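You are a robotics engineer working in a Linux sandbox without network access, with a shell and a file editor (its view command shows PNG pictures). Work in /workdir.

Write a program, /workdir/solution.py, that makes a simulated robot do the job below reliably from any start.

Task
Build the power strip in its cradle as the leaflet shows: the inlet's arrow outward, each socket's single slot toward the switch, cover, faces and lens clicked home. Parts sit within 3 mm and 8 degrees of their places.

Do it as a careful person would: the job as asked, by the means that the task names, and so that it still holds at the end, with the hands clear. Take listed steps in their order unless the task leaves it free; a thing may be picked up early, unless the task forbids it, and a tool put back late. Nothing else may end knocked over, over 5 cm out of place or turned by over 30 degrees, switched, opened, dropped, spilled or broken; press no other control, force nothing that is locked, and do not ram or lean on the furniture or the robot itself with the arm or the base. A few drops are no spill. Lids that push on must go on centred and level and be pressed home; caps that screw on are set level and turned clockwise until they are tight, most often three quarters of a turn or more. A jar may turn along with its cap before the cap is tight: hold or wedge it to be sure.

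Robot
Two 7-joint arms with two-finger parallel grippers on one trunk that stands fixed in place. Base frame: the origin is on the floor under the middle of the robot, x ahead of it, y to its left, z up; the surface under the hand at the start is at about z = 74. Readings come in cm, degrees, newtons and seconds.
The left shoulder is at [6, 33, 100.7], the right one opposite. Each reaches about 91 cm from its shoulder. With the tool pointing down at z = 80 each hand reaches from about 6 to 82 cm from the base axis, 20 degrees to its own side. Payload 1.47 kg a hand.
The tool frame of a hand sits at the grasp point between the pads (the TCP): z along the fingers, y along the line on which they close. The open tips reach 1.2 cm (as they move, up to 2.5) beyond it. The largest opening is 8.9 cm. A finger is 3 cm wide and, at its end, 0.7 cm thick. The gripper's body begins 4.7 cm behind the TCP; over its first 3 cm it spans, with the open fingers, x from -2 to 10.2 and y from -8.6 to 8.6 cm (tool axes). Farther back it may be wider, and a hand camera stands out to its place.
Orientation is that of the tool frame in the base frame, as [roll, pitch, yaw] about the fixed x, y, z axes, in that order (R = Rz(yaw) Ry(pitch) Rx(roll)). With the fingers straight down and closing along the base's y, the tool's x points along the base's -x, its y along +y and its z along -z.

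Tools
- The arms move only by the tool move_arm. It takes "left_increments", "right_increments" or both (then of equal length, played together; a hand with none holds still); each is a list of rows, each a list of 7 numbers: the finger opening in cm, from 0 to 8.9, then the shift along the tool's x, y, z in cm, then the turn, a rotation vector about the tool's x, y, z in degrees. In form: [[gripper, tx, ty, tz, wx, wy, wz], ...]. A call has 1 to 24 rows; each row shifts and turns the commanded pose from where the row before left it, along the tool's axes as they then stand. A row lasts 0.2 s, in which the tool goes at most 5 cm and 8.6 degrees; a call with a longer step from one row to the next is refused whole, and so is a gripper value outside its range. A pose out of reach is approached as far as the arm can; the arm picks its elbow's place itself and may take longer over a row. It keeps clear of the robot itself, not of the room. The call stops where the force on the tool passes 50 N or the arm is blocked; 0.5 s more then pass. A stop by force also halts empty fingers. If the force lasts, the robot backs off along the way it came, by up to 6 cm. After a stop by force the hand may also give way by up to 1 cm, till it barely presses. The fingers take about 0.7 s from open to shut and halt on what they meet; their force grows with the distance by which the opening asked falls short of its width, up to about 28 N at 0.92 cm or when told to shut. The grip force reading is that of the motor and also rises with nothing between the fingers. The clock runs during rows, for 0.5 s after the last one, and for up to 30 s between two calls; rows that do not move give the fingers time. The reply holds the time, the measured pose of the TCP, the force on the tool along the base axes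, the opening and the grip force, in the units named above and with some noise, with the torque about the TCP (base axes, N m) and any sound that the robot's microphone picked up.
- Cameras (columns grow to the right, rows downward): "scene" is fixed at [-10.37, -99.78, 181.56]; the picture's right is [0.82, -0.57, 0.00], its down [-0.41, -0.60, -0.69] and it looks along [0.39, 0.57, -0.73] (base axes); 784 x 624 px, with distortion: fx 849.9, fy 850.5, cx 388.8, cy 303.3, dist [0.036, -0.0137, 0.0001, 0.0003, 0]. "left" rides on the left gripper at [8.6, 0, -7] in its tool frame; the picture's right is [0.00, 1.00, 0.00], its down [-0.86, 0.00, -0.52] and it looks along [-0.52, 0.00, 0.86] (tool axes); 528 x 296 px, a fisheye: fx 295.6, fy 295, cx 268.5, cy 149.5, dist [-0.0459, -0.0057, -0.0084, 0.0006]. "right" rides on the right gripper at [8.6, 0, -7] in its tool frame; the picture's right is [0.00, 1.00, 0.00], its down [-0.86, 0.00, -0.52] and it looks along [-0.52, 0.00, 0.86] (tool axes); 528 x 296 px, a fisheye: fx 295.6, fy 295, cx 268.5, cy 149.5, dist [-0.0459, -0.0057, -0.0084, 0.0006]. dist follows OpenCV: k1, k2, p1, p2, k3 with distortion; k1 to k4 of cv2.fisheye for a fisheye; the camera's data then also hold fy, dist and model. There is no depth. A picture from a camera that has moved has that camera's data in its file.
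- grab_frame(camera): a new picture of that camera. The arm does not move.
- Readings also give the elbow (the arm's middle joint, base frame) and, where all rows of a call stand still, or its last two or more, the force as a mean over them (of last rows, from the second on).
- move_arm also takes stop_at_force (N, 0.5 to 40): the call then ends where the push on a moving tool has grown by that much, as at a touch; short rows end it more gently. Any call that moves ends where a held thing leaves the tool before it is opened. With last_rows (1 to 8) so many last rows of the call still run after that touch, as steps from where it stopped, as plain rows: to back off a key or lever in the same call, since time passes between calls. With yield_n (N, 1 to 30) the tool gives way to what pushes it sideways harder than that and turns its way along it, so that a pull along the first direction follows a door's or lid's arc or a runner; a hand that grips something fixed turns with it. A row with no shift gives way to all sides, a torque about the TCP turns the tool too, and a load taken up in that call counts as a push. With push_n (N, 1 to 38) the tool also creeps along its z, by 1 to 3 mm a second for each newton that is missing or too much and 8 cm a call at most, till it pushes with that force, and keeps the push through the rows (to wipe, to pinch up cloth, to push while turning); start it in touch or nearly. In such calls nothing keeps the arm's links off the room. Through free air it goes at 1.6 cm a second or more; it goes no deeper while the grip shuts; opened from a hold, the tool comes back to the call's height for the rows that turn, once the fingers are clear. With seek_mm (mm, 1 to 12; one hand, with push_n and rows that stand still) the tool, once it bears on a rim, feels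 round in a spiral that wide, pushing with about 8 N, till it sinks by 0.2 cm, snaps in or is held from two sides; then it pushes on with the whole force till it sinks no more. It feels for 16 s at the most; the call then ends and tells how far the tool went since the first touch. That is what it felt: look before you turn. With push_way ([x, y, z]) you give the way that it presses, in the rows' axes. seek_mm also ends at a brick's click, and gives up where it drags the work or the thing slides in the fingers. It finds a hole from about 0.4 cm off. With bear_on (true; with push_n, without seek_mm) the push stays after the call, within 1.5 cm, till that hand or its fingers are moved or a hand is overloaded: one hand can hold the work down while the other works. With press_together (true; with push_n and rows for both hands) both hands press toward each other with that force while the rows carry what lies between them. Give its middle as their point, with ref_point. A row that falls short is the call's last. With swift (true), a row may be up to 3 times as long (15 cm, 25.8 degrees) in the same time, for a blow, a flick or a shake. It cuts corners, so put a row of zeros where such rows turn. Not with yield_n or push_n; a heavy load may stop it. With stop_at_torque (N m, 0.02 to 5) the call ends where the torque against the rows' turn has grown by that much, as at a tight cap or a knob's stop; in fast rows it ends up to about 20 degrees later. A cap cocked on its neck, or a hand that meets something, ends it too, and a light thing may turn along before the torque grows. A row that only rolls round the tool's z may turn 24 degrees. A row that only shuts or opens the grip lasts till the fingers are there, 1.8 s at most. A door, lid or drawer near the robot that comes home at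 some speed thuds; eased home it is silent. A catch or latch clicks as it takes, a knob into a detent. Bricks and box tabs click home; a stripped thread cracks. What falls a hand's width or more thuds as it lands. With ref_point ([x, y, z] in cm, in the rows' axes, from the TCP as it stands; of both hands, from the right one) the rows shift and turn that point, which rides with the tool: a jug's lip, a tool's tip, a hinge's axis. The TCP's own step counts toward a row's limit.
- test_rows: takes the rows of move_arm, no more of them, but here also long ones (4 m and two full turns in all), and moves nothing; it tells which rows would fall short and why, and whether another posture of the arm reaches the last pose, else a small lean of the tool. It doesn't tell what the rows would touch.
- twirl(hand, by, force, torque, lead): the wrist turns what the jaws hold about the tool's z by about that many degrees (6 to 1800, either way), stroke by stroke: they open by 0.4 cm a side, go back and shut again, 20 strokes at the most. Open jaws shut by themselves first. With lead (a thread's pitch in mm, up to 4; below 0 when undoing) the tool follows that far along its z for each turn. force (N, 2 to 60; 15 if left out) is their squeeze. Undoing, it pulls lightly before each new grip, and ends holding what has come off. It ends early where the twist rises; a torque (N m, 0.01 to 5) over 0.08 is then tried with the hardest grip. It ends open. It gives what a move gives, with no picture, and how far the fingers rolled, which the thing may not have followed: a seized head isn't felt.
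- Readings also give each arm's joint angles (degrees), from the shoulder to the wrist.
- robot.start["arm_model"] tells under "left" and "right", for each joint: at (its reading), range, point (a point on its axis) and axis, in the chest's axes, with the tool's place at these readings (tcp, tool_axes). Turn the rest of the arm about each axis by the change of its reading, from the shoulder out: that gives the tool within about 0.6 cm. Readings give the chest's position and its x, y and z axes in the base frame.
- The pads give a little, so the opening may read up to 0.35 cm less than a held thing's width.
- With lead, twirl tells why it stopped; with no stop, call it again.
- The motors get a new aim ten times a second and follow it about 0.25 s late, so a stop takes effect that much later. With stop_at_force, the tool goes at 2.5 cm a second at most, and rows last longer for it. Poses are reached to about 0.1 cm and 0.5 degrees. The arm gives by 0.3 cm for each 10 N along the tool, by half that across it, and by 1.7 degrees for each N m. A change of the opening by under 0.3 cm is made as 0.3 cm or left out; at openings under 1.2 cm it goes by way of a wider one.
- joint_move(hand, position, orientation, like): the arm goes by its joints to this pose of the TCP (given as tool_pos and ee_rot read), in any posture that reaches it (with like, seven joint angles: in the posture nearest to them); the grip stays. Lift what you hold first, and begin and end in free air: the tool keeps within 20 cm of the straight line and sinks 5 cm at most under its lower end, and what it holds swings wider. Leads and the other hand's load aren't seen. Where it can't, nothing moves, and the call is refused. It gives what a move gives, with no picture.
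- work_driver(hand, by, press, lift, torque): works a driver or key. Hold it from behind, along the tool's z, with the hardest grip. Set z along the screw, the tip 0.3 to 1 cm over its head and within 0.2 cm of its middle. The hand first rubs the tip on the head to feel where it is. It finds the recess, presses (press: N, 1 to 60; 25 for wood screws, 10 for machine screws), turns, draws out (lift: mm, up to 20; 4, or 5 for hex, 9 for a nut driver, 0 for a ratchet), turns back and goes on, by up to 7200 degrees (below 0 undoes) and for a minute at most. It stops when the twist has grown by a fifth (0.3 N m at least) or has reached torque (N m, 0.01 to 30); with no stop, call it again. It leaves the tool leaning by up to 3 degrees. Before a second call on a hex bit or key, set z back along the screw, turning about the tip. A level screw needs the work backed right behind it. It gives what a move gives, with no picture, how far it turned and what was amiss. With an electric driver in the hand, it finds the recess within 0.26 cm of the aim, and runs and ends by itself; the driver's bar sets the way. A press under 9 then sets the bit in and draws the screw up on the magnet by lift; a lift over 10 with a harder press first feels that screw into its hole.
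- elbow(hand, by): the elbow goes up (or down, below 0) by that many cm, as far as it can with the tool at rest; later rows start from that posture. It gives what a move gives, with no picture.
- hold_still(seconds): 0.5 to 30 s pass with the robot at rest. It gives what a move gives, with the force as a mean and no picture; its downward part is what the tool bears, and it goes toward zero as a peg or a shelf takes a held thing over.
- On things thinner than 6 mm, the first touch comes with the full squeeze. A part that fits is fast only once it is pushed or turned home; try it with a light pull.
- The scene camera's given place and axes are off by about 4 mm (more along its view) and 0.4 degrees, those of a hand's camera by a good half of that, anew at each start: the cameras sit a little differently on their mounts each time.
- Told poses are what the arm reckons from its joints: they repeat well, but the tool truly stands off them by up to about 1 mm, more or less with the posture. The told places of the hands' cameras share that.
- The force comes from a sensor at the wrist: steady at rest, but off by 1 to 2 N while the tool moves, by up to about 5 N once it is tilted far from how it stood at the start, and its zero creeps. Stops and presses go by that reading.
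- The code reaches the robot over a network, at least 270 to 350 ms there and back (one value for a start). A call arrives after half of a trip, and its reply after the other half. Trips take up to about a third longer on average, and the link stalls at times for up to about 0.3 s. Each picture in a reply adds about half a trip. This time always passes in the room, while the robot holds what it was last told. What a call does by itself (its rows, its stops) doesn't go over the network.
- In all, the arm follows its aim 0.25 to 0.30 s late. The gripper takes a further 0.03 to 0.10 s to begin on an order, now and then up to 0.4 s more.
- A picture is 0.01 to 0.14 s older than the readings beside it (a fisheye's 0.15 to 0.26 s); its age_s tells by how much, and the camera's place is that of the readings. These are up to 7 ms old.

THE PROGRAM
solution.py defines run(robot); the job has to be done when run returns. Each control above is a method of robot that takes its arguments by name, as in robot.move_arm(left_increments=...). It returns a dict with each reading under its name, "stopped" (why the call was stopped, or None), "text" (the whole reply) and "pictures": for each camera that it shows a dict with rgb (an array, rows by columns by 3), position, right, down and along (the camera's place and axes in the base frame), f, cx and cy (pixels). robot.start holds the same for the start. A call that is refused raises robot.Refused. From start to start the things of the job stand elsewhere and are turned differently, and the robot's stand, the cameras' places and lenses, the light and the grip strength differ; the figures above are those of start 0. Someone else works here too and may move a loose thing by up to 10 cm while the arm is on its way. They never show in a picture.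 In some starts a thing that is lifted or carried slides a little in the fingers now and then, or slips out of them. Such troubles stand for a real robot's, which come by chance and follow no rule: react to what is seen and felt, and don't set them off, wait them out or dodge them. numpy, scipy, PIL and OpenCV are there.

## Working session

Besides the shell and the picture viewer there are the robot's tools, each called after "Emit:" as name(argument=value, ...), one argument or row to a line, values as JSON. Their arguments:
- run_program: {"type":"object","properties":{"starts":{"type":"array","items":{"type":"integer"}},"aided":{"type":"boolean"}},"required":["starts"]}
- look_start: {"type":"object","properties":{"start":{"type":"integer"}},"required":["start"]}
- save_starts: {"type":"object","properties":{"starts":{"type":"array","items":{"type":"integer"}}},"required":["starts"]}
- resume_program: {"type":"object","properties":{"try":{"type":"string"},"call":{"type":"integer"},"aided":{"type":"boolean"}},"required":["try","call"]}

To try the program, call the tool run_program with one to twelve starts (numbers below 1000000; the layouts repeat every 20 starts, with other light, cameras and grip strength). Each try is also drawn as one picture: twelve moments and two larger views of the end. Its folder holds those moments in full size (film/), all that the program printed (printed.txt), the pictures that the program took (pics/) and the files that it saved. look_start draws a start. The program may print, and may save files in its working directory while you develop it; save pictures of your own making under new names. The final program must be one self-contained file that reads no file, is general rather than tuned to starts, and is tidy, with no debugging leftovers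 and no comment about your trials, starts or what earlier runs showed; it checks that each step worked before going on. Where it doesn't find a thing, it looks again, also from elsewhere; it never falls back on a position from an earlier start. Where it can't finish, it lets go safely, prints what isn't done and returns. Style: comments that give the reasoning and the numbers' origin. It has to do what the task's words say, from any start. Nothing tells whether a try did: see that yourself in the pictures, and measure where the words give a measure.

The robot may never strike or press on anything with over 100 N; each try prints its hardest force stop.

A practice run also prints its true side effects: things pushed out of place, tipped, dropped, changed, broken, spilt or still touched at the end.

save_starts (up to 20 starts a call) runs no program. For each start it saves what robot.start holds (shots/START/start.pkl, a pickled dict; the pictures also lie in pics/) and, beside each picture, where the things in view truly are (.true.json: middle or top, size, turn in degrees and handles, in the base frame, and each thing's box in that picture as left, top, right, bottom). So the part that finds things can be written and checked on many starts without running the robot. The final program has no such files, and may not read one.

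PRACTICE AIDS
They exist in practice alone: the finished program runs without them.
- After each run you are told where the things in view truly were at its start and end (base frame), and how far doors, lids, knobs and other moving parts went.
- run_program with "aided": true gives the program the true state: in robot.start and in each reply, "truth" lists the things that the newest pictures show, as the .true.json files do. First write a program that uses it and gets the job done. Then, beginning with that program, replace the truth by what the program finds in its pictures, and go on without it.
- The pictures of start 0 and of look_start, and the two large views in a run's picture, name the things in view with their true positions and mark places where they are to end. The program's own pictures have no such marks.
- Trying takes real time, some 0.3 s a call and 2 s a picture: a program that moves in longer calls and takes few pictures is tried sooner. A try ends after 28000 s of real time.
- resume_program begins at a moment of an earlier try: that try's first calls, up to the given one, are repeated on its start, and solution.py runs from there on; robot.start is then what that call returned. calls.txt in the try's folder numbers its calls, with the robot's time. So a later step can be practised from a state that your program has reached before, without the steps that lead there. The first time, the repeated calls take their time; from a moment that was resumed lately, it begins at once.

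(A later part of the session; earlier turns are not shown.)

```bash
cd /workdir && cat src/c_parts.py src/d_find.py
```

```text
# --------------------------------------------------------------------------------------------------
# The kit. Sizes were taken from hand-camera pictures of the parts. A part's frame has z = 0 at its
# foot and x along the finished strip, with the switch end at -x.
# --------------------------------------------------------------------------------------------------

TABLE, LIGHT, DARK, RED, AMBER, GREEN, TAKEN = 1, 2, 4, 8, 16, 32, 64  # colour classes, as bits
SOCKETS = (-2.6, 2.6, 7.8, 13.0)
INLET_X, SWITCH_X, LAMP_X = -14.2, -10.2, -6.8
RAIL_X, RAIL_Y = 5.01, 1.9
PLATE, FLOOR, RIM, LID = 0.75, 0.3, 1.1, 3.1  # heights of the cradle's plate, the shell's floor and rim, the cover
SIDES = (-1, 1)


def walls(sx, sy, thick, z0, z1, x=0.0):
    """Four walls round a pocket of sx by sy."""
    return ([box(thick, sy + 2 * thick, z0, z1, x + s * (sx + thick) / 2) for s in SIDES]
            + [box(sx + 2 * thick, thick, z0, z1, x, s * (sy + thick) / 2) for s in SIDES])


def patch(sx, sy, z, x=0.0, y=0.0, angle=0.0):
    """The corners of a rectangle on a level face."""
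    corners = [(u * sx / 2, v * sy / 2, 0) for u, v in ((-1, -1), (1, -1), (1, 1), (-1, 1))]
    return apply(shift(x, y, z) @ turn(z=angle), corners)


class Kind:
    """One sort of thing: its edges, its coloured patches, and how it can be taken.

    It is looked for where its telltale colours show. turns is how many ways round it looks the same.
    A grip is (turn of the hand from closing along the part's y, width between the pads, height of the
    fingertips over its foot, place along its x).
    """

    def __init__(self, name, shape, paint, telltale=None, count=1, turns=2, grips=()):
        self.name, self.shape, self.paint, self.telltale = name, shape, paint, telltale or paint[0][1]
        self.count, self.turns, self.grips = count, turns, grips
        self.length = (shape.high - shape.low).max()
        self.middle = (shape.high + shape.low) / 2


def cradle_kind():
    plate, mark = box(38.0, 9.2, 0, PLATE), patch(1.17, 0.77, PLATE, -10.0, -4.0)
    guides = [box(0.6, 6.8, PLATE, 1.45, s * 16.35, 0, (0.2 * (s > 0), 0.2 * (s < 0), 0, 0), 0.2) for s in SIDES]
    guides += [box(4.75, 0.55, PLATE, 1.45, s * 13.88, u * 3.125, (0, 0, 0.2 * (u > 0), 0.2 * (u < 0)), 0.2)
               for s in SIDES for u in SIDES]
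    shape = Shape([plate] + guides, [mark], step=0.3, rounding=0.08)
    return Kind("cradle", shape, [(plate, LIGHT)] + [(g, DARK | LIGHT) for g in guides] + [(mark, RED)], turns=1)


def shell_kind():
    solids = [box(31.9, 5.5, 0.05, FLOOR)] + walls(31.4, 5.0, 0.3, 0.1, RIM)
    pockets = [(2.26, 3.06, 0.82, INLET_X), (2.06, 2.66, 1.04, SWITCH_X), (1.08, 2.28, 1.4, LAMP_X)]
    for sx, sy, top, x in pockets + [(3.05, 2.66, 0.72, x) for x in SOCKETS]:
        solids += walls(sx, sy, 0.23, 0.1, top, x)
    for s in SIDES:
        solids += [box(1.22, 0.24, 0.2, 1.8, x, s * 2.37) for x in (-8.6, 5.4)]  # the cover's catches
        solids += [box(0.82, 0.19, 0.2, RIM, x, s * RAIL_Y + u * 0.345) for x in (0.0, 10.4) for u in SIDES]
        solids += [box(0.21, 0.56, 0.2, RIM, RAIL_X + u * 10.17, s * RAIL_Y) for u in SIDES]
        solids += [box(0.35, 0.35, 0.2, 1.8, u * 15.43, s * 2.34) for u in SIDES]
    return Kind("shell", Shape(solids, step=0.3, plain=[0]), [(box(32.0, 5.6, 0, RIM), LIGHT)], turns=1,
                grips=[(0, 5.6, 0.2, x) for x in (0.0, -2.0, 2.0, -4.5, 4.5)])


def cover_kind():
    body = box(32.0, 5.6, 0, LID)
    holes = [patch(3.6, 3.2, LID, x) for x in SOCKETS]
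    holes += [patch(0.92, 0.92, LID, LAMP_X), patch(2.19, 2.78, LID, SWITCH_X)]
    paint = [(body, LIGHT)] + [(h, TABLE | DARK) for h in holes]
    return Kind("cover", Shape([body], holes, step=0.3, rounding=0.3), paint, turns=1,
                grips=[(0, 5.6, 1.2, x) for x in (0.0, -2.0, 2.0, -4.5, 4.5)])


def plain_kind(name, paint, prints=(), rounding=0.0, **more):
    """A thing whose coloured solids are all there is to its shape."""
    solids = [corners for corners, _ in paint if np.ptp(corners[:, 2]) > 0]
    return Kind(name, Shape(solids, prints, step=0.3 if np.ptp(solids[0][:, 0]) > 9 else 0.12, rounding=rounding),
                paint, **more)


METAL = AMBER | DARK | GREEN  # brass mirrors the table from the side
ARROW = np.array([(-0.77, 0, 3.0), (0.65, -0.66, 3.0), (0.65, 0.66, 3.0)])
SLOTS = [patch(0.89, 0.26, 1.48, -0.79)] + [patch(0.89, 0.26, 1.48, 0.51, s * 0.75, -30 * s) for s in SIDES]
BANDS = [np.array([(s * x, u * 0.2, 1.7) for u in SIDES]) for x in (2.0, 3.2, 7.2, 8.4, 10.0) for s in SIDES]
ON_REST = [shift(0, s * RAIL_Y, 0.4) for s in SIDES]

CRADLE, SHELL, COVER = cradle_kind(), shell_kind(), cover_kind()
# A rail is taken beside the shell's catch at its middle, and no deeper than the shell's rim allows.
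RAIL = plain_kind("rail", [(box(20.0, 0.4, 0, 1.7), METAL)], BANDS, telltale=AMBER, count=2,
                  grips=[(0, 0.4, 0.95, x) for x in (-2.2, 2.2, -2.8, 2.8)])
REST = plain_kind("rail rest", [(box(10.0, 5.55, 0, 0.42), METAL)]
                  + [(box(1.2, 5.6, 0.42, 1.08, s * 4.4), METAL) for s in SIDES])
RACK = plain_kind("rails on their rest", REST.paint + [(apply(T, RAIL.paint[0][0]), METAL) for T in ON_REST],
                  telltale=AMBER)
INLET = plain_kind("inlet", [(box(2.2, 3.0, 0, 3.0), DARK), (ARROW, LIGHT)], [ARROW], turns=1,
                   grips=[(90, 2.2, 1.6, 0), (0, 3.0, 1.6, 0)])
SWITCH = plain_kind("switch", [(box(2.0, 2.6, 0, 4.03, 0, 0, (0.2,) * 4, 0.2), DARK), (box(1.5, 2.1, 4.03, 4.4), RED)],
                    telltale=DARK | RED, grips=[(0, 2.6, 2.2, 0), (90, 2.0, 2.4, 0)])
RESISTOR = plain_kind("resistor", [(drum(0.5, -1.0, 1.0)[:, [0, 2, 1]] + (0, 0, 0.5), RED)],
                      grips=[(90, 1.0, 0.27, 0)])
BLOCK = plain_kind("contact block", [(box(3.0, 2.6, 0, 1.7), DARK | AMBER)]
                   + [(w, DARK) for w in walls(1.68, 2.22, 0.2, 1.7, 2.04)] + [(box(1.0, 2.68, 0.7, 1.6), METAL)],
                   telltale=DARK, count=4, grips=[(90, 3.0, 0.85, 0), (0, 2.65, 0.5, 0)])
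SHUTTER = plain_kind("shutter", [(box(1.41, 2.01, 0.05, 1.2, 0, 0, (0.15,) * 4, 0.17), AMBER)], count=4,
                     grips=[(0, 2.0, 0.55, 0), (90, 1.4, 0.55, 0)])
FACE = plain_kind("socket face", [(box(4.42, 4.2, 0.63, 1.48), LIGHT), (box(3.5, 3.1, 0, 0.63), LIGHT | DARK)], SLOTS,
                  rounding=0.18, count=4, turns=1, grips=[(0, 4.2, 0.87, 0), (90, 4.4, 0.87, 0)])
LENS = plain_kind("lens", [(drum(0.755, 0.64, 1.44), GREEN), (drum(0.41, 0, 0.64), GREEN | DARK)], turns=12,
                  grips=[(a, 1.5, 0.8, 0) for a in range(0, 180, 30)])
LONG_KINDS = (CRADLE, SHELL, COVER, RACK, RAIL)
SMALL_KINDS = (INLET, SWITCH, RESISTOR, BLOCK, SHUTTER, FACE, LENS)


class Thing:
    def __init__(self, kind, pose, seen_from=0.0):
        self.kind, self.pose = kind, pose
        self.seen_from = seen_from  # how far off the camera was that told what and where it is
        self.loose = kind is not CRADLE

    @property
    def middle(self):
        return apply(self.pose, self.kind.middle)

    def moved(self, x):
        """Its pose after a shift and a turn about its middle (six numbers, base axes)."""
        return shift(*self.middle) @ twist(x) @ shift(*-self.middle) @ self.pose


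# --------------------------------------------------------------------------------------------------
# The hand, in the tool's frame. Sizes are the task's, filled in from the other hand's pictures.
# --------------------------------------------------------------------------------------------------

def tip_reach(width):
    """How far the tips stand beyond the TCP: they swing on 5.47 cm links (found by touch)."""
    return 2.54 - 5.47 + np.sqrt(5.47 ** 2 - (width / 2 - 0.95) ** 2)


def finger_solids(width, more=0.0):
    """Pad, rib and links of both fingers, all grown by more."""
    tip, solids = tip_reach(width), []
    for s in SIDES:
        def slab(wide, inner, outer, z):
            return [(x * (wide + more), s * (width / 2 + y), tip + z + more)
                    for x in SIDES for y in (inner - more, outer + more)]
        solids += [slab(1.5, 0, 0.68, 0) + slab(1.5, 0, 0.68, -4.5),
                   slab(1.2, 0.6, 1.3, -1.0) + slab(1.2, 0.6, 1.3, -4.5),
                   slab(1.9, 0.1, 1.6, -3.9) + slab(1.9, -0.3, 5.2 - 0.12 * width, -6.6)]
    return [np.array(s) for s in solids]


@functools.lru_cache(None)
def finger_shape(width):
    """What the fingers hide from the camera, with a margin for its blur and its mounting."""
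    return Shape(finger_solids(width, 0.15), step=0.5)


@functools.lru_cache(None)
def hand_shape(width):
    body = [box(4.0, 17.2, -9.0, -5.2), box(7.2, 11.2, -14.0, -4.7), box(3.0, 6.0, -14.0, -9.0, -5.0),
            box(7.0, 5.0, -11.0, -5.2, 6.8), box(10.0, 10.0, -30.0, -14.0)]
    return Shape(finger_solids(width) + body, step=0.4)


# --------------------------------------------------------------------------------------------------
# Finding things: their coloured outlines are tried on a picture that is laid out on the table top
# --------------------------------------------------------------------------------------------------

def colour_classes(image):
    """One class for each pixel. The blue table top serves as the grey card for the colour cast."""
    blue = image[(image[..., 2] > 1.5 * image[..., 0]) & (image[..., 2] > 50)]
    if len(blue) > 3000:
        image = image * (np.float32([57, 92, 129]) / np.median(blue, 0))
    r, g, b = image.transpose(2, 0, 1)
    tests = [(b > 1.5 * r) & (b > 1.15 * g) & (b > 62), (r > 1.85 * g) & (r > 70), (g > 1.4 * r) & (g > 1.15 * b),
             (r > 1.45 * b) & (g > 1.15 * b), image.max(2) < 88]
    labels = np.select(tests, [TABLE, RED, GREEN, AMBER, DARK], LIGHT).astype(np.uint8)
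    fringe = (labels == LIGHT) & grown(labels == TABLE, 2)  # a strong colour blurred into the blue looks grey
    for colour in (RED, GREEN, AMBER):
        labels[fringe & grown(labels == colour, 1)] = colour
    return labels


def grown(mask, pixels):
    size = 2 * int(round(pixels)) + 1
    return cv2.dilate(mask.astype(np.uint8), cv2.getStructuringElement(cv2.MORPH_ELLIPSE, (size, size))) > 0


Match = collections.namedtuple("Match", "gain share table in_view free thing")


class TopView:
    """A view's colour classes as a camera in its place would see them looking straight down.

    Columns go along the base's x, rows along its y; 0 stands for what the picture does not show.
    """
    HALF, FOCAL = 330, 220.0  # pixels; sight lines flatter than 34 degrees are left out

    def __init__(self, view, level):
        self.view, self.level, self.eye = view, level, view.pose[:3, 3]
        self.scale = self.FOCAL / (self.eye[2] - level)  # pixels to the cm on the table
        labels = colour_classes(view.image)
        for solid in view.fingers.solids:
            corners = view.project(apply(view.tool, solid)).astype(np.int32)
            cv2.fillConvexPoly(labels, cv2.convexHull(corners), 0)
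        labels[grown(labels == 0, 4)] = 0
        grid = np.dstack(np.meshgrid(*[np.arange(2 * self.HALF)] * 2))
        uv = view.project(self.on_table(grid)).astype(np.float32)
        self.labels = cv2.remap(labels, uv, None, cv2.INTER_NEAREST)
        self.inside = np.zeros(self.labels.shape, np.uint8)
        top = cv2.morphologyEx((self.labels == TABLE).astype(np.uint8), cv2.MORPH_OPEN, np.ones((5, 5)))
        if top.any():
            cv2.fillConvexPoly(self.inside, cv2.convexHull(cv2.findNonZero(top)), 1)

    def on_table(self, pixels):
        xy = (np.asarray(pixels) - self.HALF) / self.scale + self.eye[:2]
        return np.concatenate([xy, np.full_like(xy[..., :1], self.level)], -1)

    def cast(self, points):
        d = points - self.eye
        return d[..., :2] / np.maximum(-d[..., 2:], 1.0) * self.FOCAL + self.HALF

    def paint(self, thing, step=1, margin=0):
        """The thing's colours as they should show, at every step-th pixel, and where that patch begins."""
        solids = [apply(thing.pose, corners) for corners, _ in thing.kind.paint]
        shadows = [self.cast(s) for s in solids]
        low = np.floor(np.vstack(shadows).min(0)).astype(int) - margin * step
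        size = ((np.vstack(shadows).max(0) - low) // step).astype(int) + margin + 2
        fine = np.zeros(3 * size[::-1], np.uint8)
        eye = apply(inv(thing.pose), self.eye)
        for n, ((corners, colour), shadow) in enumerate(zip(thing.kind.paint, shadows)):
            behind = n > 0 and hidden(thing.kind.shape.planes[:1], eye, corners.mean(0)[None])[0]
            layer = np.zeros_like(fine)
            cv2.fillConvexPoly(layer, cv2.convexHull(((shadow - low) * 48 / step + 16).astype(np.int32)), 1, shift=4)
            fine[(layer > 0) & ((fine == 0) | (not behind))] = colour
        return fine[1::3, 1::3], low

    def window(self, low, size, step=1):
        T = np.float32([[step, 0, low[0]], [0, step, low[1]]])
        return cv2.warpAffine(self.labels, T, tuple(map(int, size)), flags=cv2.INTER_NEAREST | cv2.WARP_INVERSE_MAP)

    def covers(self, thing):
        return norm(thing.middle - self.eye) < 2.2 * (self.eye[2] - self.level) + thing.kind.length / 2

    def take(self, thing):
        """Mark the thing's pixels as accounted for."""
        if self.covers(thing):
            patch, low = self.paint(thing, margin=8)
            rows, columns = np.nonzero(grown(patch > 0, min(8, 1 + 0.25 * self.scale)))
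            rows, columns = (np.clip(a, 0, 2 * self.HALF - 1) for a in (rows + low[1], columns + low[0]))
            self.labels[rows, columns] = np.where(self.labels[rows, columns] > TABLE, TAKEN, self.labels[rows, columns])

    def match(self, thing, radius=0.0, detail=6.0):
        """Slide the thing by up to radius to where its colours fit best, at about detail pixels to the cm.

        gain is the cm2 of the right colour less those of a wrong one, and share that as a part of its
        outline. in_view is the part of it that the picture covers; table is the part of that, and free the
        part of its rim, where the table shows.
        """
        step = max(1, int(round(self.scale / detail)))
        rim = 1 + int(0.4 * self.scale / step + thing.kind.length / 25)
        patch, low = self.paint(thing, step, rim + 3)
        slack = int(np.ceil(radius * self.scale / step))
        seen = self.window(low - slack * step, np.array(patch.shape[::-1]) + 2 * slack, step)
        known = (seen > 0) & (seen != TAKEN)

        def tally(values, mask):
            return cv2.matchTemplate(values.astype(np.float32), mask.astype(np.float32), cv2.TM_CCORR)

        # Colour that goes on past the outline counts against the thing; its marks count double.
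        ring, main = grown(patch > 0, rim) & (patch == 0), thing.kind.paint[0][1]
        gain = -0.5 * tally(known & (seen != TABLE), ring)
        for colour in {colour for _, colour in thing.kind.paint}:
            gain += tally(known * np.where(seen & colour > 0, 1, -1), patch == colour) * (1 if colour & (main | TABLE) else 2)
        row, column = np.unravel_index(gain.argmax(), gain.shape)
        there = seen[row:row + patch.shape[0], column:column + patch.shape[1]]
        per_cm = self.FOCAL / (self.eye[2] - thing.middle[2]) / step
        pose = shift((column - slack) / per_cm, (row - slack) / per_cm) @ thing.pose
        area = max(((patch > 0) & (there != TAKEN)).sum(), 0.5 * (patch > 0).sum(), 1)
        beyond = there[grown(patch > 0, rim + 2) & ~ring & (patch == 0)]
        body, outline = there[(patch > 0) & (patch & TABLE == 0)], (patch > 0) | ring
        return Match(gain[row, column] / per_cm ** 2, gain[row, column] / area,
                     (body == TABLE).sum() / max((body > 0).sum(), 1), (there[outline] > 0).sum() / max(outline.sum(), 1),
                     np.isin(beyond[beyond > 0], (TABLE, TAKEN)).sum() / max((beyond > 0).sum(), 1),
                     Thing(thing.kind, pose, norm(thing.middle - self.eye)))

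    def best_match(self, kind, pixel, radius, lie=np.eye(4)):
        """The best of all turns of a thing of that kind near the pixel: coarsely first, then finely."""
        long = kind.length > 9
        middle = apply(lie, kind.middle)
        spot = self.on_table(pixel)
        spot += (self.eye - spot) * middle[2] / (self.eye[2] - self.level)
        thing = Thing(kind, shift(spot[0], spot[1], self.level) @ shift(-middle[0], -middle[1]) @ lie)
        pitch = 6.0 if long else 20.0
        rounds = [(np.arange(0, 180, pitch), radius, 1.7 if long else 4.0), ((0, 180), 7.0 if long else 0.6, 4.0),
                  (np.arange(-2, 3) * pitch / 3, 0.6, 4.0 if long else 7.0)]
        for turns, slide, detail in rounds:
            turned = [Thing(kind, thing.moved([0, 0, 0, 0, 0, a])) for a in turns]
            best = max((self.match(t, slide, detail) for t in turned), key=lambda m: m.gain)
            thing = best.thing
            if best.share < 0.2 or best.free < 0.3:
                break
        return best

    def seeds(self, kinds):
        """Places on the table where a colour is not accounted for, with the kinds that could be there."""
        found = []
        for colour in (LIGHT, DARK, AMBER, RED, GREEN):
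            blobs = cv2.morphologyEx(((self.labels == colour) & (self.inside > 0)).astype(np.uint8),
                                     cv2.MORPH_OPEN, np.ones((2, 2)))
            count, number, stats, _ = cv2.connectedComponentsWithStats(blobs)
            areas = stats[:, cv2.CC_STAT_AREA] / self.scale ** 2
            for n in np.flatnonzero(areas[1:] > 0.7) + 1:
                pixels = np.argwhere(number == n)[:, ::-1]
                fits = [k for k in kinds if k.telltale & colour and (areas[n] > 4 if k.length > 9 else areas[n] < 70)]
                for group, cell in (([k for k in fits if k.length > 9], 14.0), ([k for k in fits if k.length < 9], 6.0)):
                    # A large patch may be several things that touch, so it is tried piece by piece.
                    pieces = np.ceil((np.ptp(pixels, axis=0) + 1) / (cell * self.scale))
                    index = ((pixels - pixels.min(0)) * pieces // (np.ptp(pixels, axis=0) + 1)) @ (1, 100)
                    for i in np.unique(index) if group else ():
                        found.append((areas[n] + 1e4 * (cell > 9), colour, pixels[index == i], group))
        return [f[1:] for f in sorted(found, key=lambda f: -f[0])]

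    def find(self, kinds):
        """The things of these kinds that lie wholly in view and are not yet accounted for."""
        things = []
        for colour, pixels, group in self.seeds(kinds):
            pixels = pixels[self.labels[pixels[:, 1], pixels[:, 0]] == colour]
            if len(pixels) < 0.7 * self.scale ** 2:
                continue
            matches = [self.best_match(k, pixels.mean(0), 9.0 if k.length > 9 else 2.5) for k in group]
            best = max(matches, key=lambda m: m.gain * (m.share > 0.3 and m.free > 0.3))
            long = best.thing.kind.length > 9
            if best.share > (0.6 if long else 0.3) and best.in_view > (0.92 if long else 0.98) and best.free > 0.55:
                thing = sharpened(best.thing, self.view)
                edges = edge_support(self.view, thing)
                dbg_find(self.view, thing, best, edges)  #D
                # True finds score 0.55 to 0.9; the leaflet's pictures of the parts reach 0.45.
                if len(edges) > 12 and edges.mean() > max(0.53 if long else 0.35, 1.0 - best.share):
                    things.append(thing)
                    self.take(thing)
        return things


def fit_thing(thing, view, slack=0.35, height=0.0):
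    """The thing moved so that its edges lie on the picture's: its ends by about slack, and height in z."""
    yaw, tilt = np.minimum(8.0, np.degrees(1.4 * np.array([slack, height]) / thing.kind.length))
    back = inv(view.pose)
    x, _ = fit_edges([(view, thing.kind.shape, lambda x: back @ thing.moved(x))],
                     np.maximum([slack, slack, height, tilt, tilt, yaw], 1e-4))
    return Thing(thing.kind, thing.moved(x), thing.seen_from)


def edge_support(view, thing):
    return support(view, *seen_edges(view, thing.kind.shape, inv(view.pose) @ thing.pose)[2:])


def shows(view, thing):
    """Whether the picture has the thing's edges: a true fit scores 0.5 to 0.9, a false one under 0.3."""
    points = edge_support(view, thing)
    return len(points) > 12 and points.mean() > 0.38


def sharpened(thing, view):
    """Outlines hardly tell quarter or half turns apart, but pockets, holes, slots and the arrow do."""
    turns = (0, 180) if thing.kind.length > 9 else (0, 180, 90, 270)
    tries = [fit_thing(Thing(thing.kind, thing.moved([0, 0, 0, 0, 0, a]), thing.seen_from), view)
             for a in turns if a < 360 / thing.kind.turns]
    return max(tries, key=lambda t: (edge_support(view, t) - 0.3).sum())
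```

```bash
cd /workdir && cat src/e_arm.py src/f_bench.py src/g_hands.py
```

```text
# --------------------------------------------------------------------------------------------------
# The arms
# --------------------------------------------------------------------------------------------------

OPEN = 8.9


class Trouble(Exception):
    """A step did not work out; the text says how."""


class Kinematics:
    """One arm, from robot.start["arm_model"], used with its elbow straight up (third joint at 0)."""

    def __init__(self, start, hand):
        model = start["arm_model"][hand]
        chest = np.eye(4)
        chest[:3, :3] = np.array(start["chest axes"], float).T
        chest[:3, 3] = start["chest position"]
        self.at = np.array(model["at"], float)
        self.limits = np.array(model["range"], float)
        self.points = apply(chest, model["point"])
        self.axes = np.array(model["axis"], float) @ chest[:3, :3].T
        self.axes /= norm(self.axes, axis=1, keepdims=True)
        self.tool = shift(*model["tcp"])
        self.tool[:3, :3] = Rotation.from_matrix(np.array(model["tool_axes"], float).T).as_matrix()
        self.tool = chest @ self.tool
        self.shoulder = self.points[0]

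    def forward(self, q):
        """The tool's pose, and a point and the axis of each joint."""
        steps = Rotation.from_rotvec(self.axes * np.radians(q - self.at)[:, None]).as_matrix()
        T, points, axes = np.eye(4), np.zeros((7, 3)), np.zeros((7, 3))
        for i, step in enumerate(steps):
            points[i], axes[i] = apply(T, self.points[i]), T[:3, :3] @ self.axes[i]
            T[:3, 3] = points[i] - T[:3, :3] @ step @ self.points[i]
            T[:3, :3] = T[:3, :3] @ step
        return T @ self.tool, points, axes

    def azimuth(self, T):
        d = T[:3, 3] - self.shoulder
        return np.degrees(np.arctan2(d[1], d[0]))

    def solve(self, T):
        """Joint angles for the pose, or None (damped least squares from a half-bent arm)."""
        q = np.array([self.azimuth(T) * self.axes[0, 2], 0, 0, 100, 0, 80, 0.0])
        now, _, axes = self.forward(q)
        q[6] = wrap((heading(T) - heading(now)) * np.sign(axes[6, 2]))
        for _ in range(20):
            now, points, axes = self.forward(q)
            error = np.r_[T[:3, 3] - now[:3, 3], 30 * cv2.Rodrigues(T[:3, :3] @ now[:3, :3].T)[0][:, 0]]
            if norm(error) < 0.05:
                return wrap(q)
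            J = np.vstack([np.cross(axes, now[:3, 3] - points).T, 30 * axes.T])
            J[:, 2] = 0
            step = np.degrees(J.T @ np.linalg.solve(J @ J.T + 0.5 * np.eye(6), error))
            q += step * min(1.0, 25 / np.abs(step).max())
        return None

    def reaches(self, T, spare=1.0):
        """Whether all joints stay inside their range, with degrees to spare for a drifted elbow.

        The elbow is straight at 23 degrees, and the wrist would flip round where its bend passes 0.
        """
        if abs(wrap(heading(T) - self.azimuth(T))) < 14 * spare:
            return False
        q, margins = self.solve(T), spare * np.array([10, 5, 0, 4, 10, 5, 17])
        return (q is not None and q[3] > 28 + 12 * spare and q[5] > 4 + 6 * spare
                and ((q > self.limits[:, 0] + margins) & (q < self.limits[:, 1] - margins)).all())


def reading_pose(reply, hand):
    T = shift(*reply[hand + "_tool_pos"])
    T[:3, :3] = Rotation.from_euler("xyz", reply[hand + "_ee_rot"], degrees=True).as_matrix()
    return T


def between(a, b, step=4.8):
    """Poses from a to b on a straight line, in steps that one row can take."""
    move, rotation = b[:3, 3] - a[:3, 3], untwist(inv(a) @ b)[3:]
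    n = int(max(norm(move) / step, norm(rotation) / 8.2)) + 1
    return [shift(*(move * i / n)) @ a @ turn(*(rotation * i / n)) for i in range(1, n + 1)]


class Arm:
    def __init__(self, robot, hand):
        self.robot, self.hand = robot, hand
        self.side = 1 if hand == "left" else -1
        self.kinematics = Kinematics(robot.start, hand)
        self.lens = np.zeros(6)
        self.load = None  # (thing, its pose in the tool's frame) while the fingers hold it
        self.read(robot.start)
        self.aim, self.opening = self.pose, min(self.width, OPEN)
        self.mount = inv(self.pose) @ told_pose(robot.start["pictures"][hand])

    def read(self, reply):
        self.reply, self.pose = reply, reading_pose(reply, self.hand)
        self.width = reply[self.hand + "_gripper_width"]
        self.force = np.array(reply[self.hand + "_wrist_force"], float)
        self.joints = np.array(reply[self.hand + "_joint angles"], float)

    def look(self):
        return View(self.robot.grab_frame(camera=self.hand)["pictures"][self.hand], self)

    def play(self, poses, **options):
        """Send the tool through the poses, one row each. Gives the reason if it was stopped."""
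        steps = [untwist(inv(a) @ b) for a, b in zip([self.aim] + poses, poses)]
        for first in range(0, len(steps), 24):
            rows = [[float(v) for v in (self.opening, *step)] for step in steps[first:first + 24]]
            self.read(self.robot.move_arm(**{self.hand + "_increments": rows}, **options))
            self.aim = poses[first + len(rows) - 1]
            dbg_move(self, rows, options)  #D
            off = untwist(inv(self.pose) @ self.aim)
            stopped = self.reply["stopped"] or (norm(off[:3]) > 1.2 or norm(off[3:]) > 3) and "the arm fell short"
            if stopped:
                break
        # Rows count from the commanded pose, which is not told. The arm leaves steps under 0.08 cm and
        # 0.5 degrees for later, so that much of the difference from the reading is still owed.
        if stopped and "stop_at_force" in options:
            self.aim = shift(z=self.pose[2, 3] - self.aim[2, 3]) @ self.aim
        elif stopped:
            self.aim = self.pose
        elif norm(steps[-1][:3]) > 0.1:
            self.aim = self.pose @ turn(*np.clip(off[3:], -0.4, 0.4))
        return stopped

    def go(self, poses, **options):
        """The same where nothing should be in the way."""
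        stopped = self.play(poses, **options)
        if stopped:
            raise Trouble(f"the {self.hand} hand was stopped: {stopped}")

    def rise(self, by):
        self.go(between(self.aim, shift(z=by) @ self.aim, 2.5))

    def grip(self, opening):
        self.opening = float(np.clip(opening, 0.0, OPEN))
        self.play([self.aim])

    def sink(self, T, force, beyond=0.0, step=0.5):
        """Line up over T and go down to it, or beyond it, till the push has grown by force.

        Gives how far above T the tool is then.
        """
        over = shift(z=self.aim[2, 3] - T[2, 3] - 0.15) @ T
        self.play(between(self.aim, over) + between(over, shift(z=-beyond) @ T, step), stop_at_force=force)
        return self.pose[2, 3] - T[2, 3]

    def swing(self, T):
        """To the pose by the joints, which also puts the elbow back on top. For an empty hand, high up."""
        angles = Rotation.from_matrix(T[:3, :3]).as_euler("xyz", degrees=True)
        self.read(self.robot.joint_move(hand=self.hand, position=T[:3, 3].tolist(), orientation=angles.tolist(),
                                        like=self.kinematics.solve(T).tolist()))
        dbg("swing", self.hand, self.joints, self.reply["stopped"])  #D
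        self.aim = self.pose

    def lift_elbow(self):
        """The elbow drifts sideways as the hand turns; on top it is clear of the table and the other arm."""
        if abs(self.joints[2]) > 35:
            self.read(self.robot.elbow(hand=self.hand, by=40.0))
            dbg("elbow", self.joints, (self.pose - self.aim)[:3, 3], self.reply["stopped"])  #D

    def course(self, a, b):
        """Poses from a to b along a straight line, turning the way round that the last joint allows.

        That joint is at its stop where the camera faces the shoulder, so the hand's heading is counted
        from there, 0 to 360, and changes evenly.
        """
        azimuth = self.kinematics.azimuth
        round_a, round_b = ((heading(T) - azimuth(T)) % 360 for T in (a, b))
        path = []
        for t in np.linspace(0, 1, int(norm((b - a)[:3, 3]) / 4.5 + abs(round_b - round_a) / 30) + 2)[1:]:
            T = shift(*(a + (b - a) * t)[:3, 3])
            lean = lean_of(a) + (lean_of(b) - lean_of(a)) * t
            T = b if t == 1 else tool_pose(T[:3, 3], azimuth(T) + round_a + (round_b - round_a) * t, lean)
            path += between(path[-1] if path else a, T)
        return path


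# --------------------------------------------------------------------------------------------------
# What is known of the table
# --------------------------------------------------------------------------------------------------

class Bench:
    CELL = 0.5
    SPOTS = np.dstack(np.meshgrid(np.arange(0, 125, CELL), np.arange(-100, 100, CELL), indexing="ij"))

    def __init__(self, level):
        self.level = level
        self.things = []
        self.bare = np.zeros(self.SPOTS.shape[:2], bool)  # where the table top has been seen
        self.stands = []  # tall things that are not of the kit, as shapes in the base frame

    def all_of(self, kind):
        return [t for t in self.things if t.kind is kind]

    def loose(self, kind):
        return [t for t in self.all_of(kind) if t.loose]

    def note(self, view, afresh=None):
        """Bring the list of things up to date with a picture; afresh is one to be found anew in it."""
        top = TopView(view, self.level)
        uv = top.cast(np.dstack([self.SPOTS, np.full(self.bare.shape, self.level)])).astype(np.float32)
        self.bare |= cv2.remap(top.labels, uv, None, cv2.INTER_NEAREST) == TABLE
        doubted = []
        for thing in sorted(self.things, key=lambda t: t.loose):
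            distance, long = norm(thing.middle - top.eye), thing.kind.length > 9
            if thing.loose and top.covers(thing):
                match = top.match(thing)
                if match.in_view > (0.3 if long else 0.9) and match.table > 0.45:
                    self.things.remove(thing)
                    dbg("gone", thing.kind.name, thing.middle, match[:-1])  #D
                    continue
                if not long and match.in_view > 0.99 and (thing is afresh or distance < 0.75 * thing.seen_from):
                    self.things.remove(thing)
                    doubted.append(thing)
                    continue
            top.take(thing)
        # Long things take long to look for, so that is done only while one is missing.
        kinds = [k for k in (CRADLE, SHELL, COVER, RAIL) if len(self.all_of(k)) < k.count]
        kinds += [RACK] * (RAIL in kinds and not self.all_of(REST))
        for thing in top.find(kinds + list(SMALL_KINDS)):
            self.add(thing, view)
        self.things += [t for t in doubted if t is not afresh and all(norm(t.middle - u.middle) > 2 for u in self.things)]
        dbg_view("note", view, self.things)  #D

    def add(self, thing, view):
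        if thing.kind is RACK:
            self.things.append(Thing(REST, thing.pose, thing.seen_from))
            rails = [fit_thing(Thing(RAIL, thing.pose @ T, thing.seen_from), view) for T in ON_REST]
            self.things += [rail for rail in rails if shows(view, rail)]
        elif all(norm(thing.middle - t.middle) > 1.2 for t in self.things):
            self.things.append(thing)

    def mark_stands(self):
        """Any large piece of the table that nothing of the kit accounts for is taken for the leaflet's stand.

        It gets the stand's 35 cm of height, and leans away from the robot by 14 degrees (the stand's is 17).
        """
        unknown = np.zeros(self.bare.shape, np.uint8)
        seen = cv2.morphologyEx(self.bare.astype(np.uint8), cv2.MORPH_OPEN, np.ones((5, 5)))
        cv2.fillConvexPoly(unknown, cv2.convexHull(cv2.findNonZero(seen)), 1)
        unknown[self.bare] = 0
        for thing in self.things:
            foot = apply(thing.pose, np.vstack(thing.kind.shape.solids))[:, :2] - self.SPOTS[0, 0]
            outline = cv2.convexHull((foot[:, ::-1] / self.CELL).round().astype(np.int32))
            cv2.fillConvexPoly(unknown, outline, 0)
            cv2.polylines(unknown, [outline], True, 0, 3)
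        count, number = cv2.connectedComponents(cv2.morphologyEx(unknown, cv2.MORPH_OPEN, np.ones((15, 15))))
        self.stands = []
        for n in range(1, count):
            foot = self.SPOTS[number == n]
            hull = ConvexHull(foot)
            lengths = norm(np.diff(foot[hull.simplices], axis=1)[:, 0], axis=1)
            front = hull.equations[np.argmax(-lengths * hull.equations[:, 0])]
            foot = foot[hull.vertices]
            depth = -(foot @ front[:2] + front[2])
            crest = foot - np.maximum(35 * np.tan(np.radians(14)) - depth, 0)[:, None] * front[:2]
            solid = np.vstack([np.insert(foot, 2, self.level, axis=1), np.insert(crest, 2, self.level + 35, axis=1)])
            self.stands.append(Shape([solid], step=1.0))
            dbg("stand", foot.tolist(), front)  #D

    def table(self):
        """The map of bare table, without the specks in it."""
        return cv2.morphologyEx(self.bare.astype(np.uint8), cv2.MORPH_CLOSE, np.ones((3, 3)))

    def clear_for(self, thing, pose):
        """Whether the thing would lie wholly on bare table there, 2 cm from all else."""
        cells = ((apply(pose, thing.kind.shape.points)[:, :2] - self.SPOTS[0, 0]) / self.CELL).round().astype(int)
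        return (((cells >= 0) & (cells < self.bare.shape)).all() and self.table()[tuple(cells.T)].all()
                and self.room(thing.kind.shape, pose, [thing]) >= 2.0)

    def room_to_stands(self, shape, pose):
        return min([2.0] + [gap(stand, np.eye(4), shape, pose) for stand in self.stands])

    def room(self, shape, pose, skip=()):
        """How far a shape at that pose is from the nearest thing, up to 2 cm."""
        points = apply(pose, shape.points)
        low = points[points[:, 2] < self.level + 8]  # nothing of the kit stands higher
        near = [t for t in self.things if t not in skip
                and norm(low - t.middle, axis=1).min(initial=99) < 0.75 * t.kind.length + 2]
        return min([self.room_to_stands(shape, pose)] + [gap(t.kind.shape, t.pose, shape, pose) for t in near])


# --------------------------------------------------------------------------------------------------
# Moving the hands about over the table, and taking stock of it
# --------------------------------------------------------------------------------------------------

TOUCH = 6.0  # newtons; the force reading is off by up to 2 while the tool moves
CLEAR = 7.0  # travelling height of the lowest point; the switch in the strip stands 5.5 cm high
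DOWN = 31.0  # the lean at which a hand's camera looks straight down


class Hands:
    def __init__(self, robot):
        self.arms = [Arm(robot, "right"), Arm(robot, "left")]
        self.bench = Bench(74.0)  # the task's rough height, until a touch has measured it
        self.working = None  # the arm that is over the table; the other one waits at its side

    def bodies(self, arm, T):
        """The hand and what it holds, as (shape, pose), with the tool at T."""
        load = [(arm.load[0].kind.shape, T @ arm.load[1])] if arm.load else []
        return [(hand_shape(round(arm.opening if not load else arm.width, 1)), T)] + load

    def raised(self, arm, T, height=CLEAR):
        lowest = min(apply(pose, shape.points)[:, 2].min() for shape, pose in self.bodies(arm, T))
        return shift(z=max(0.0, self.bench.level + height - lowest)) @ T

    def route(self, arm, start, end):
        """A way between two raised poses, or None. Where the leaflet is in the way or a lean would
        overtax the wrist, the hand first draws in toward its shoulder and comes upright."""

        def drawn_in(T, by):
            way = (arm.kinematics.shoulder - T[:3, 3]) * (1, 1, 0)
            spot = T[:3, 3] + way * min(by / norm(way), max(0.0, 1 - 30 / norm(way)))
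            return [self.raised(arm, tool_pose(spot, heading(T), lean_of(T) * (by < 15)))] * (by > 0)

        def room(T):
            return min(self.bench.room_to_stands(*body) for body in self.bodies(arm, T))

        need = min(1.5, room(start) - 0.15, room(end) - 0.15)
        for first, last in sorted(itertools.product((0, 8, 16, 30), repeat=2), key=sum):
            stops = [start] + drawn_in(start, first) + drawn_in(end, last) + [end]
            path = sum((arm.course(a, b) for a, b in zip(stops, stops[1:])), [])
            if all(room(T) > need for T in path) and all(arm.kinematics.reaches(T, 0.3) for T in path[1::2]):
                return path
        return None

    def travel(self, arm, T):
        """Straight up, then across to over T. One arm at a time works over the table."""
        if self.working not in (None, arm):
            self.park()
        self.working = arm
        start = self.raised(arm, arm.aim)
        if start[2, 3] > arm.aim[2, 3] + 0.3:
            arm.go(between(arm.aim, start, 2.5))
        path = self.route(arm, arm.aim, self.raised(arm, T))
        if path is None:
            raise Trouble(f"there is no free way for the {arm.hand} hand")
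        arm.go(path)
        arm.lift_elbow()

    def waiting_pose(self, arm):
        spot = arm.kinematics.shoulder + (27, 17 * arm.side, 0)
        return tool_pose((spot[0], spot[1], self.bench.level + 32), arm.kinematics.azimuth(shift(*spot)) + 180)

    def park(self):
        if self.working:
            self.travel(self.working, self.waiting_pose(self.working))
        self.working = None

    def look_from(self, arm, T):
        self.travel(arm, T)
        if arm.aim[2, 3] > T[2, 3] + 0.5 and arm.sink(T, TOUCH) > 0.4:
            raise Trouble("the hand met something on its way down to look")
        return arm.look()

    def viewpoint(self, arm, point, distance, around, lean):
        """The tool's pose that has the point in the middle of the picture, or None if it cannot be there.

        around is the hand's heading, counted from where its camera is on the shoulder's side.
        """
        T = tool_pose((0, 0, 0), arm.kinematics.azimuth(shift(*point)) + around, lean)
        T = shift(*(point - apply(T @ arm.mount, (0, 0, distance)))) @ T
        free = self.bench.room(hand_shape(OPEN), T) > 1.5
        return T if free and arm.kinematics.reaches(T) and arm.kinematics.reaches(self.raised(arm, T)) else None

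    def survey(self):
        """Pictures straight down from 48 cm, where the fingertips pass over anything up to 35 cm high."""
        views = []
        for arm in self.arms:
            arm.opening = OPEN
            arm.rise(max(0.0, self.bench.level + 38 - arm.pose[2, 3]))
        for arm in sorted(self.arms, key=lambda a: -a.side * a.pose[1, 3]):
            arm.swing(shift(z=6) @ self.waiting_pose(arm))
        for arm in self.arms[::-1]:
            # The fingers hide the near third of a picture, so one covers 32 cm along x and 80 along y.
            for x, y in ([(x, 27) for x in (27, 47, 67)] if arm.side > 0 else
                         [(x, -42) for x in (27, 47, 67)] + [(x, -10) for x in (67, 47, 27)]):
                point = np.array([x, y, self.bench.level])
                around = 180 - arm.kinematics.azimuth(shift(*point))
                T = self.viewpoint(arm, point, 48, around, DOWN if x > 30 else 15)
                if T is not None:
                    views.append(self.look_from(arm, T))
                    self.bench.note(views[-1])
        self.bench.mark_stands()
        return views

    def search(self, kind, near):
        """Look for one more thing of the kind from 30 cm, in ever wider rings round a place."""
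        known = len(self.bench.loose(kind))
        grid = [np.array([x, y]) for x in (32, 50, 68, 82) for y in range(-70, 71, 20)]
        spots = [near[:2] + step for step in ((0, 0), (-8, 0), (8, 0))]
        for spot in spots + sorted(grid, key=lambda spot: norm(spot - near[:2])):
            point = np.append(spot, self.bench.level)
            arms = sorted(self.arms, key=lambda a: norm(a.kinematics.shoulder - point) - 15 * (a is self.working))
            for arm, lean, around in itertools.product(arms, (DOWN, 0, 55), (180, 150, 210, 90, 270, 30, 330)):
                T = self.viewpoint(arm, point, 30 + 8 * (kind.length > 9), around, lean)
                if T is not None:
                    arm.opening = OPEN
                    self.bench.note(self.look_from(arm, T))
                    break
            if len(self.bench.loose(kind)) > known:
                return
        raise Trouble(f"no {kind.name} was found")

    def touch_level(self, arm, cradle):
        """The table's height, from a touch of the shut fingertips on the cradle's plate."""
        spot = apply(cradle.pose, (-6, 0, PLATE + tip_reach(0)))
        T = tool_pose(spot, arm.kinematics.azimuth(shift(*spot)) + 180)
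        arm.opening = 0.0
        self.travel(arm, T)
        arm.sink(shift(z=1.0) @ T, TOUCH)
        high = arm.sink(T, 3.0, beyond=1.0, step=0.1)
        dbg("level", arm.hand, high, arm.force)  #D
        arm.rise(3.0)
        arm.opening = OPEN
        if abs(high) > 0.8:
            raise Trouble("the cradle's plate was not felt")
        return self.bench.level + high

    def calibrate(self, arm, cradle, views):
        """Find how the camera truly sits on the hand, from the cradle seen from several sides and heights."""
        views = [v for v in views if v.arm is arm]
        for end, rounds in ((-14, (90, 180, 270)), (14, (240, 120))):
            for around in rounds:
                T = self.viewpoint(arm, apply(cradle.pose, (end, 0, PLATE)), 15.5, around, 0)
                if T is not None:
                    views.append(self.look_from(arm, T))

        def placed(x):
            return cradle.moved([x[6], x[7], 0, 0, 0, x[8]])

        terms = [(v, CRADLE.shape, lambda x, told=v.told: inv(told @ twist(x[:6])) @ placed(x)) for v in views]
        x, fit = fit_edges(terms, [0.3] * 6 + [0.5, 0.5, 1.0])  # the task puts the mounting within 3 mm, 0.3 degrees
        arm.lens, cradle.pose = x[:6], placed(x)
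        dbg("calibrated", arm.hand, x, fit, len(views), cradle.pose[:3, 3], heading(cradle.pose))  #D
        for v in views: dbg_view("cal", v, [cradle])  #D

    def take_stock(self):
        """Find everything, then measure the table's height and the cameras, and go over the pictures again."""
        views = self.survey()
        if not self.bench.all_of(CRADLE):
            self.search(CRADLE, np.array([50.0, 0.0]))
        cradle = self.bench.all_of(CRADLE)[0]
        level = self.touch_level(self.arms[0], cradle)
        cradle.pose = shift(z=level - self.bench.level) @ cradle.pose
        for arm in self.arms[::-1]:
            self.calibrate(arm, cradle, views)
        self.bench = Bench(level)
        self.bench.things.append(cradle)
        for view in views:
            self.bench.note(view)
        self.bench.mark_stands()
        dbg_things(self.bench.things)  #D
        return cradle
```

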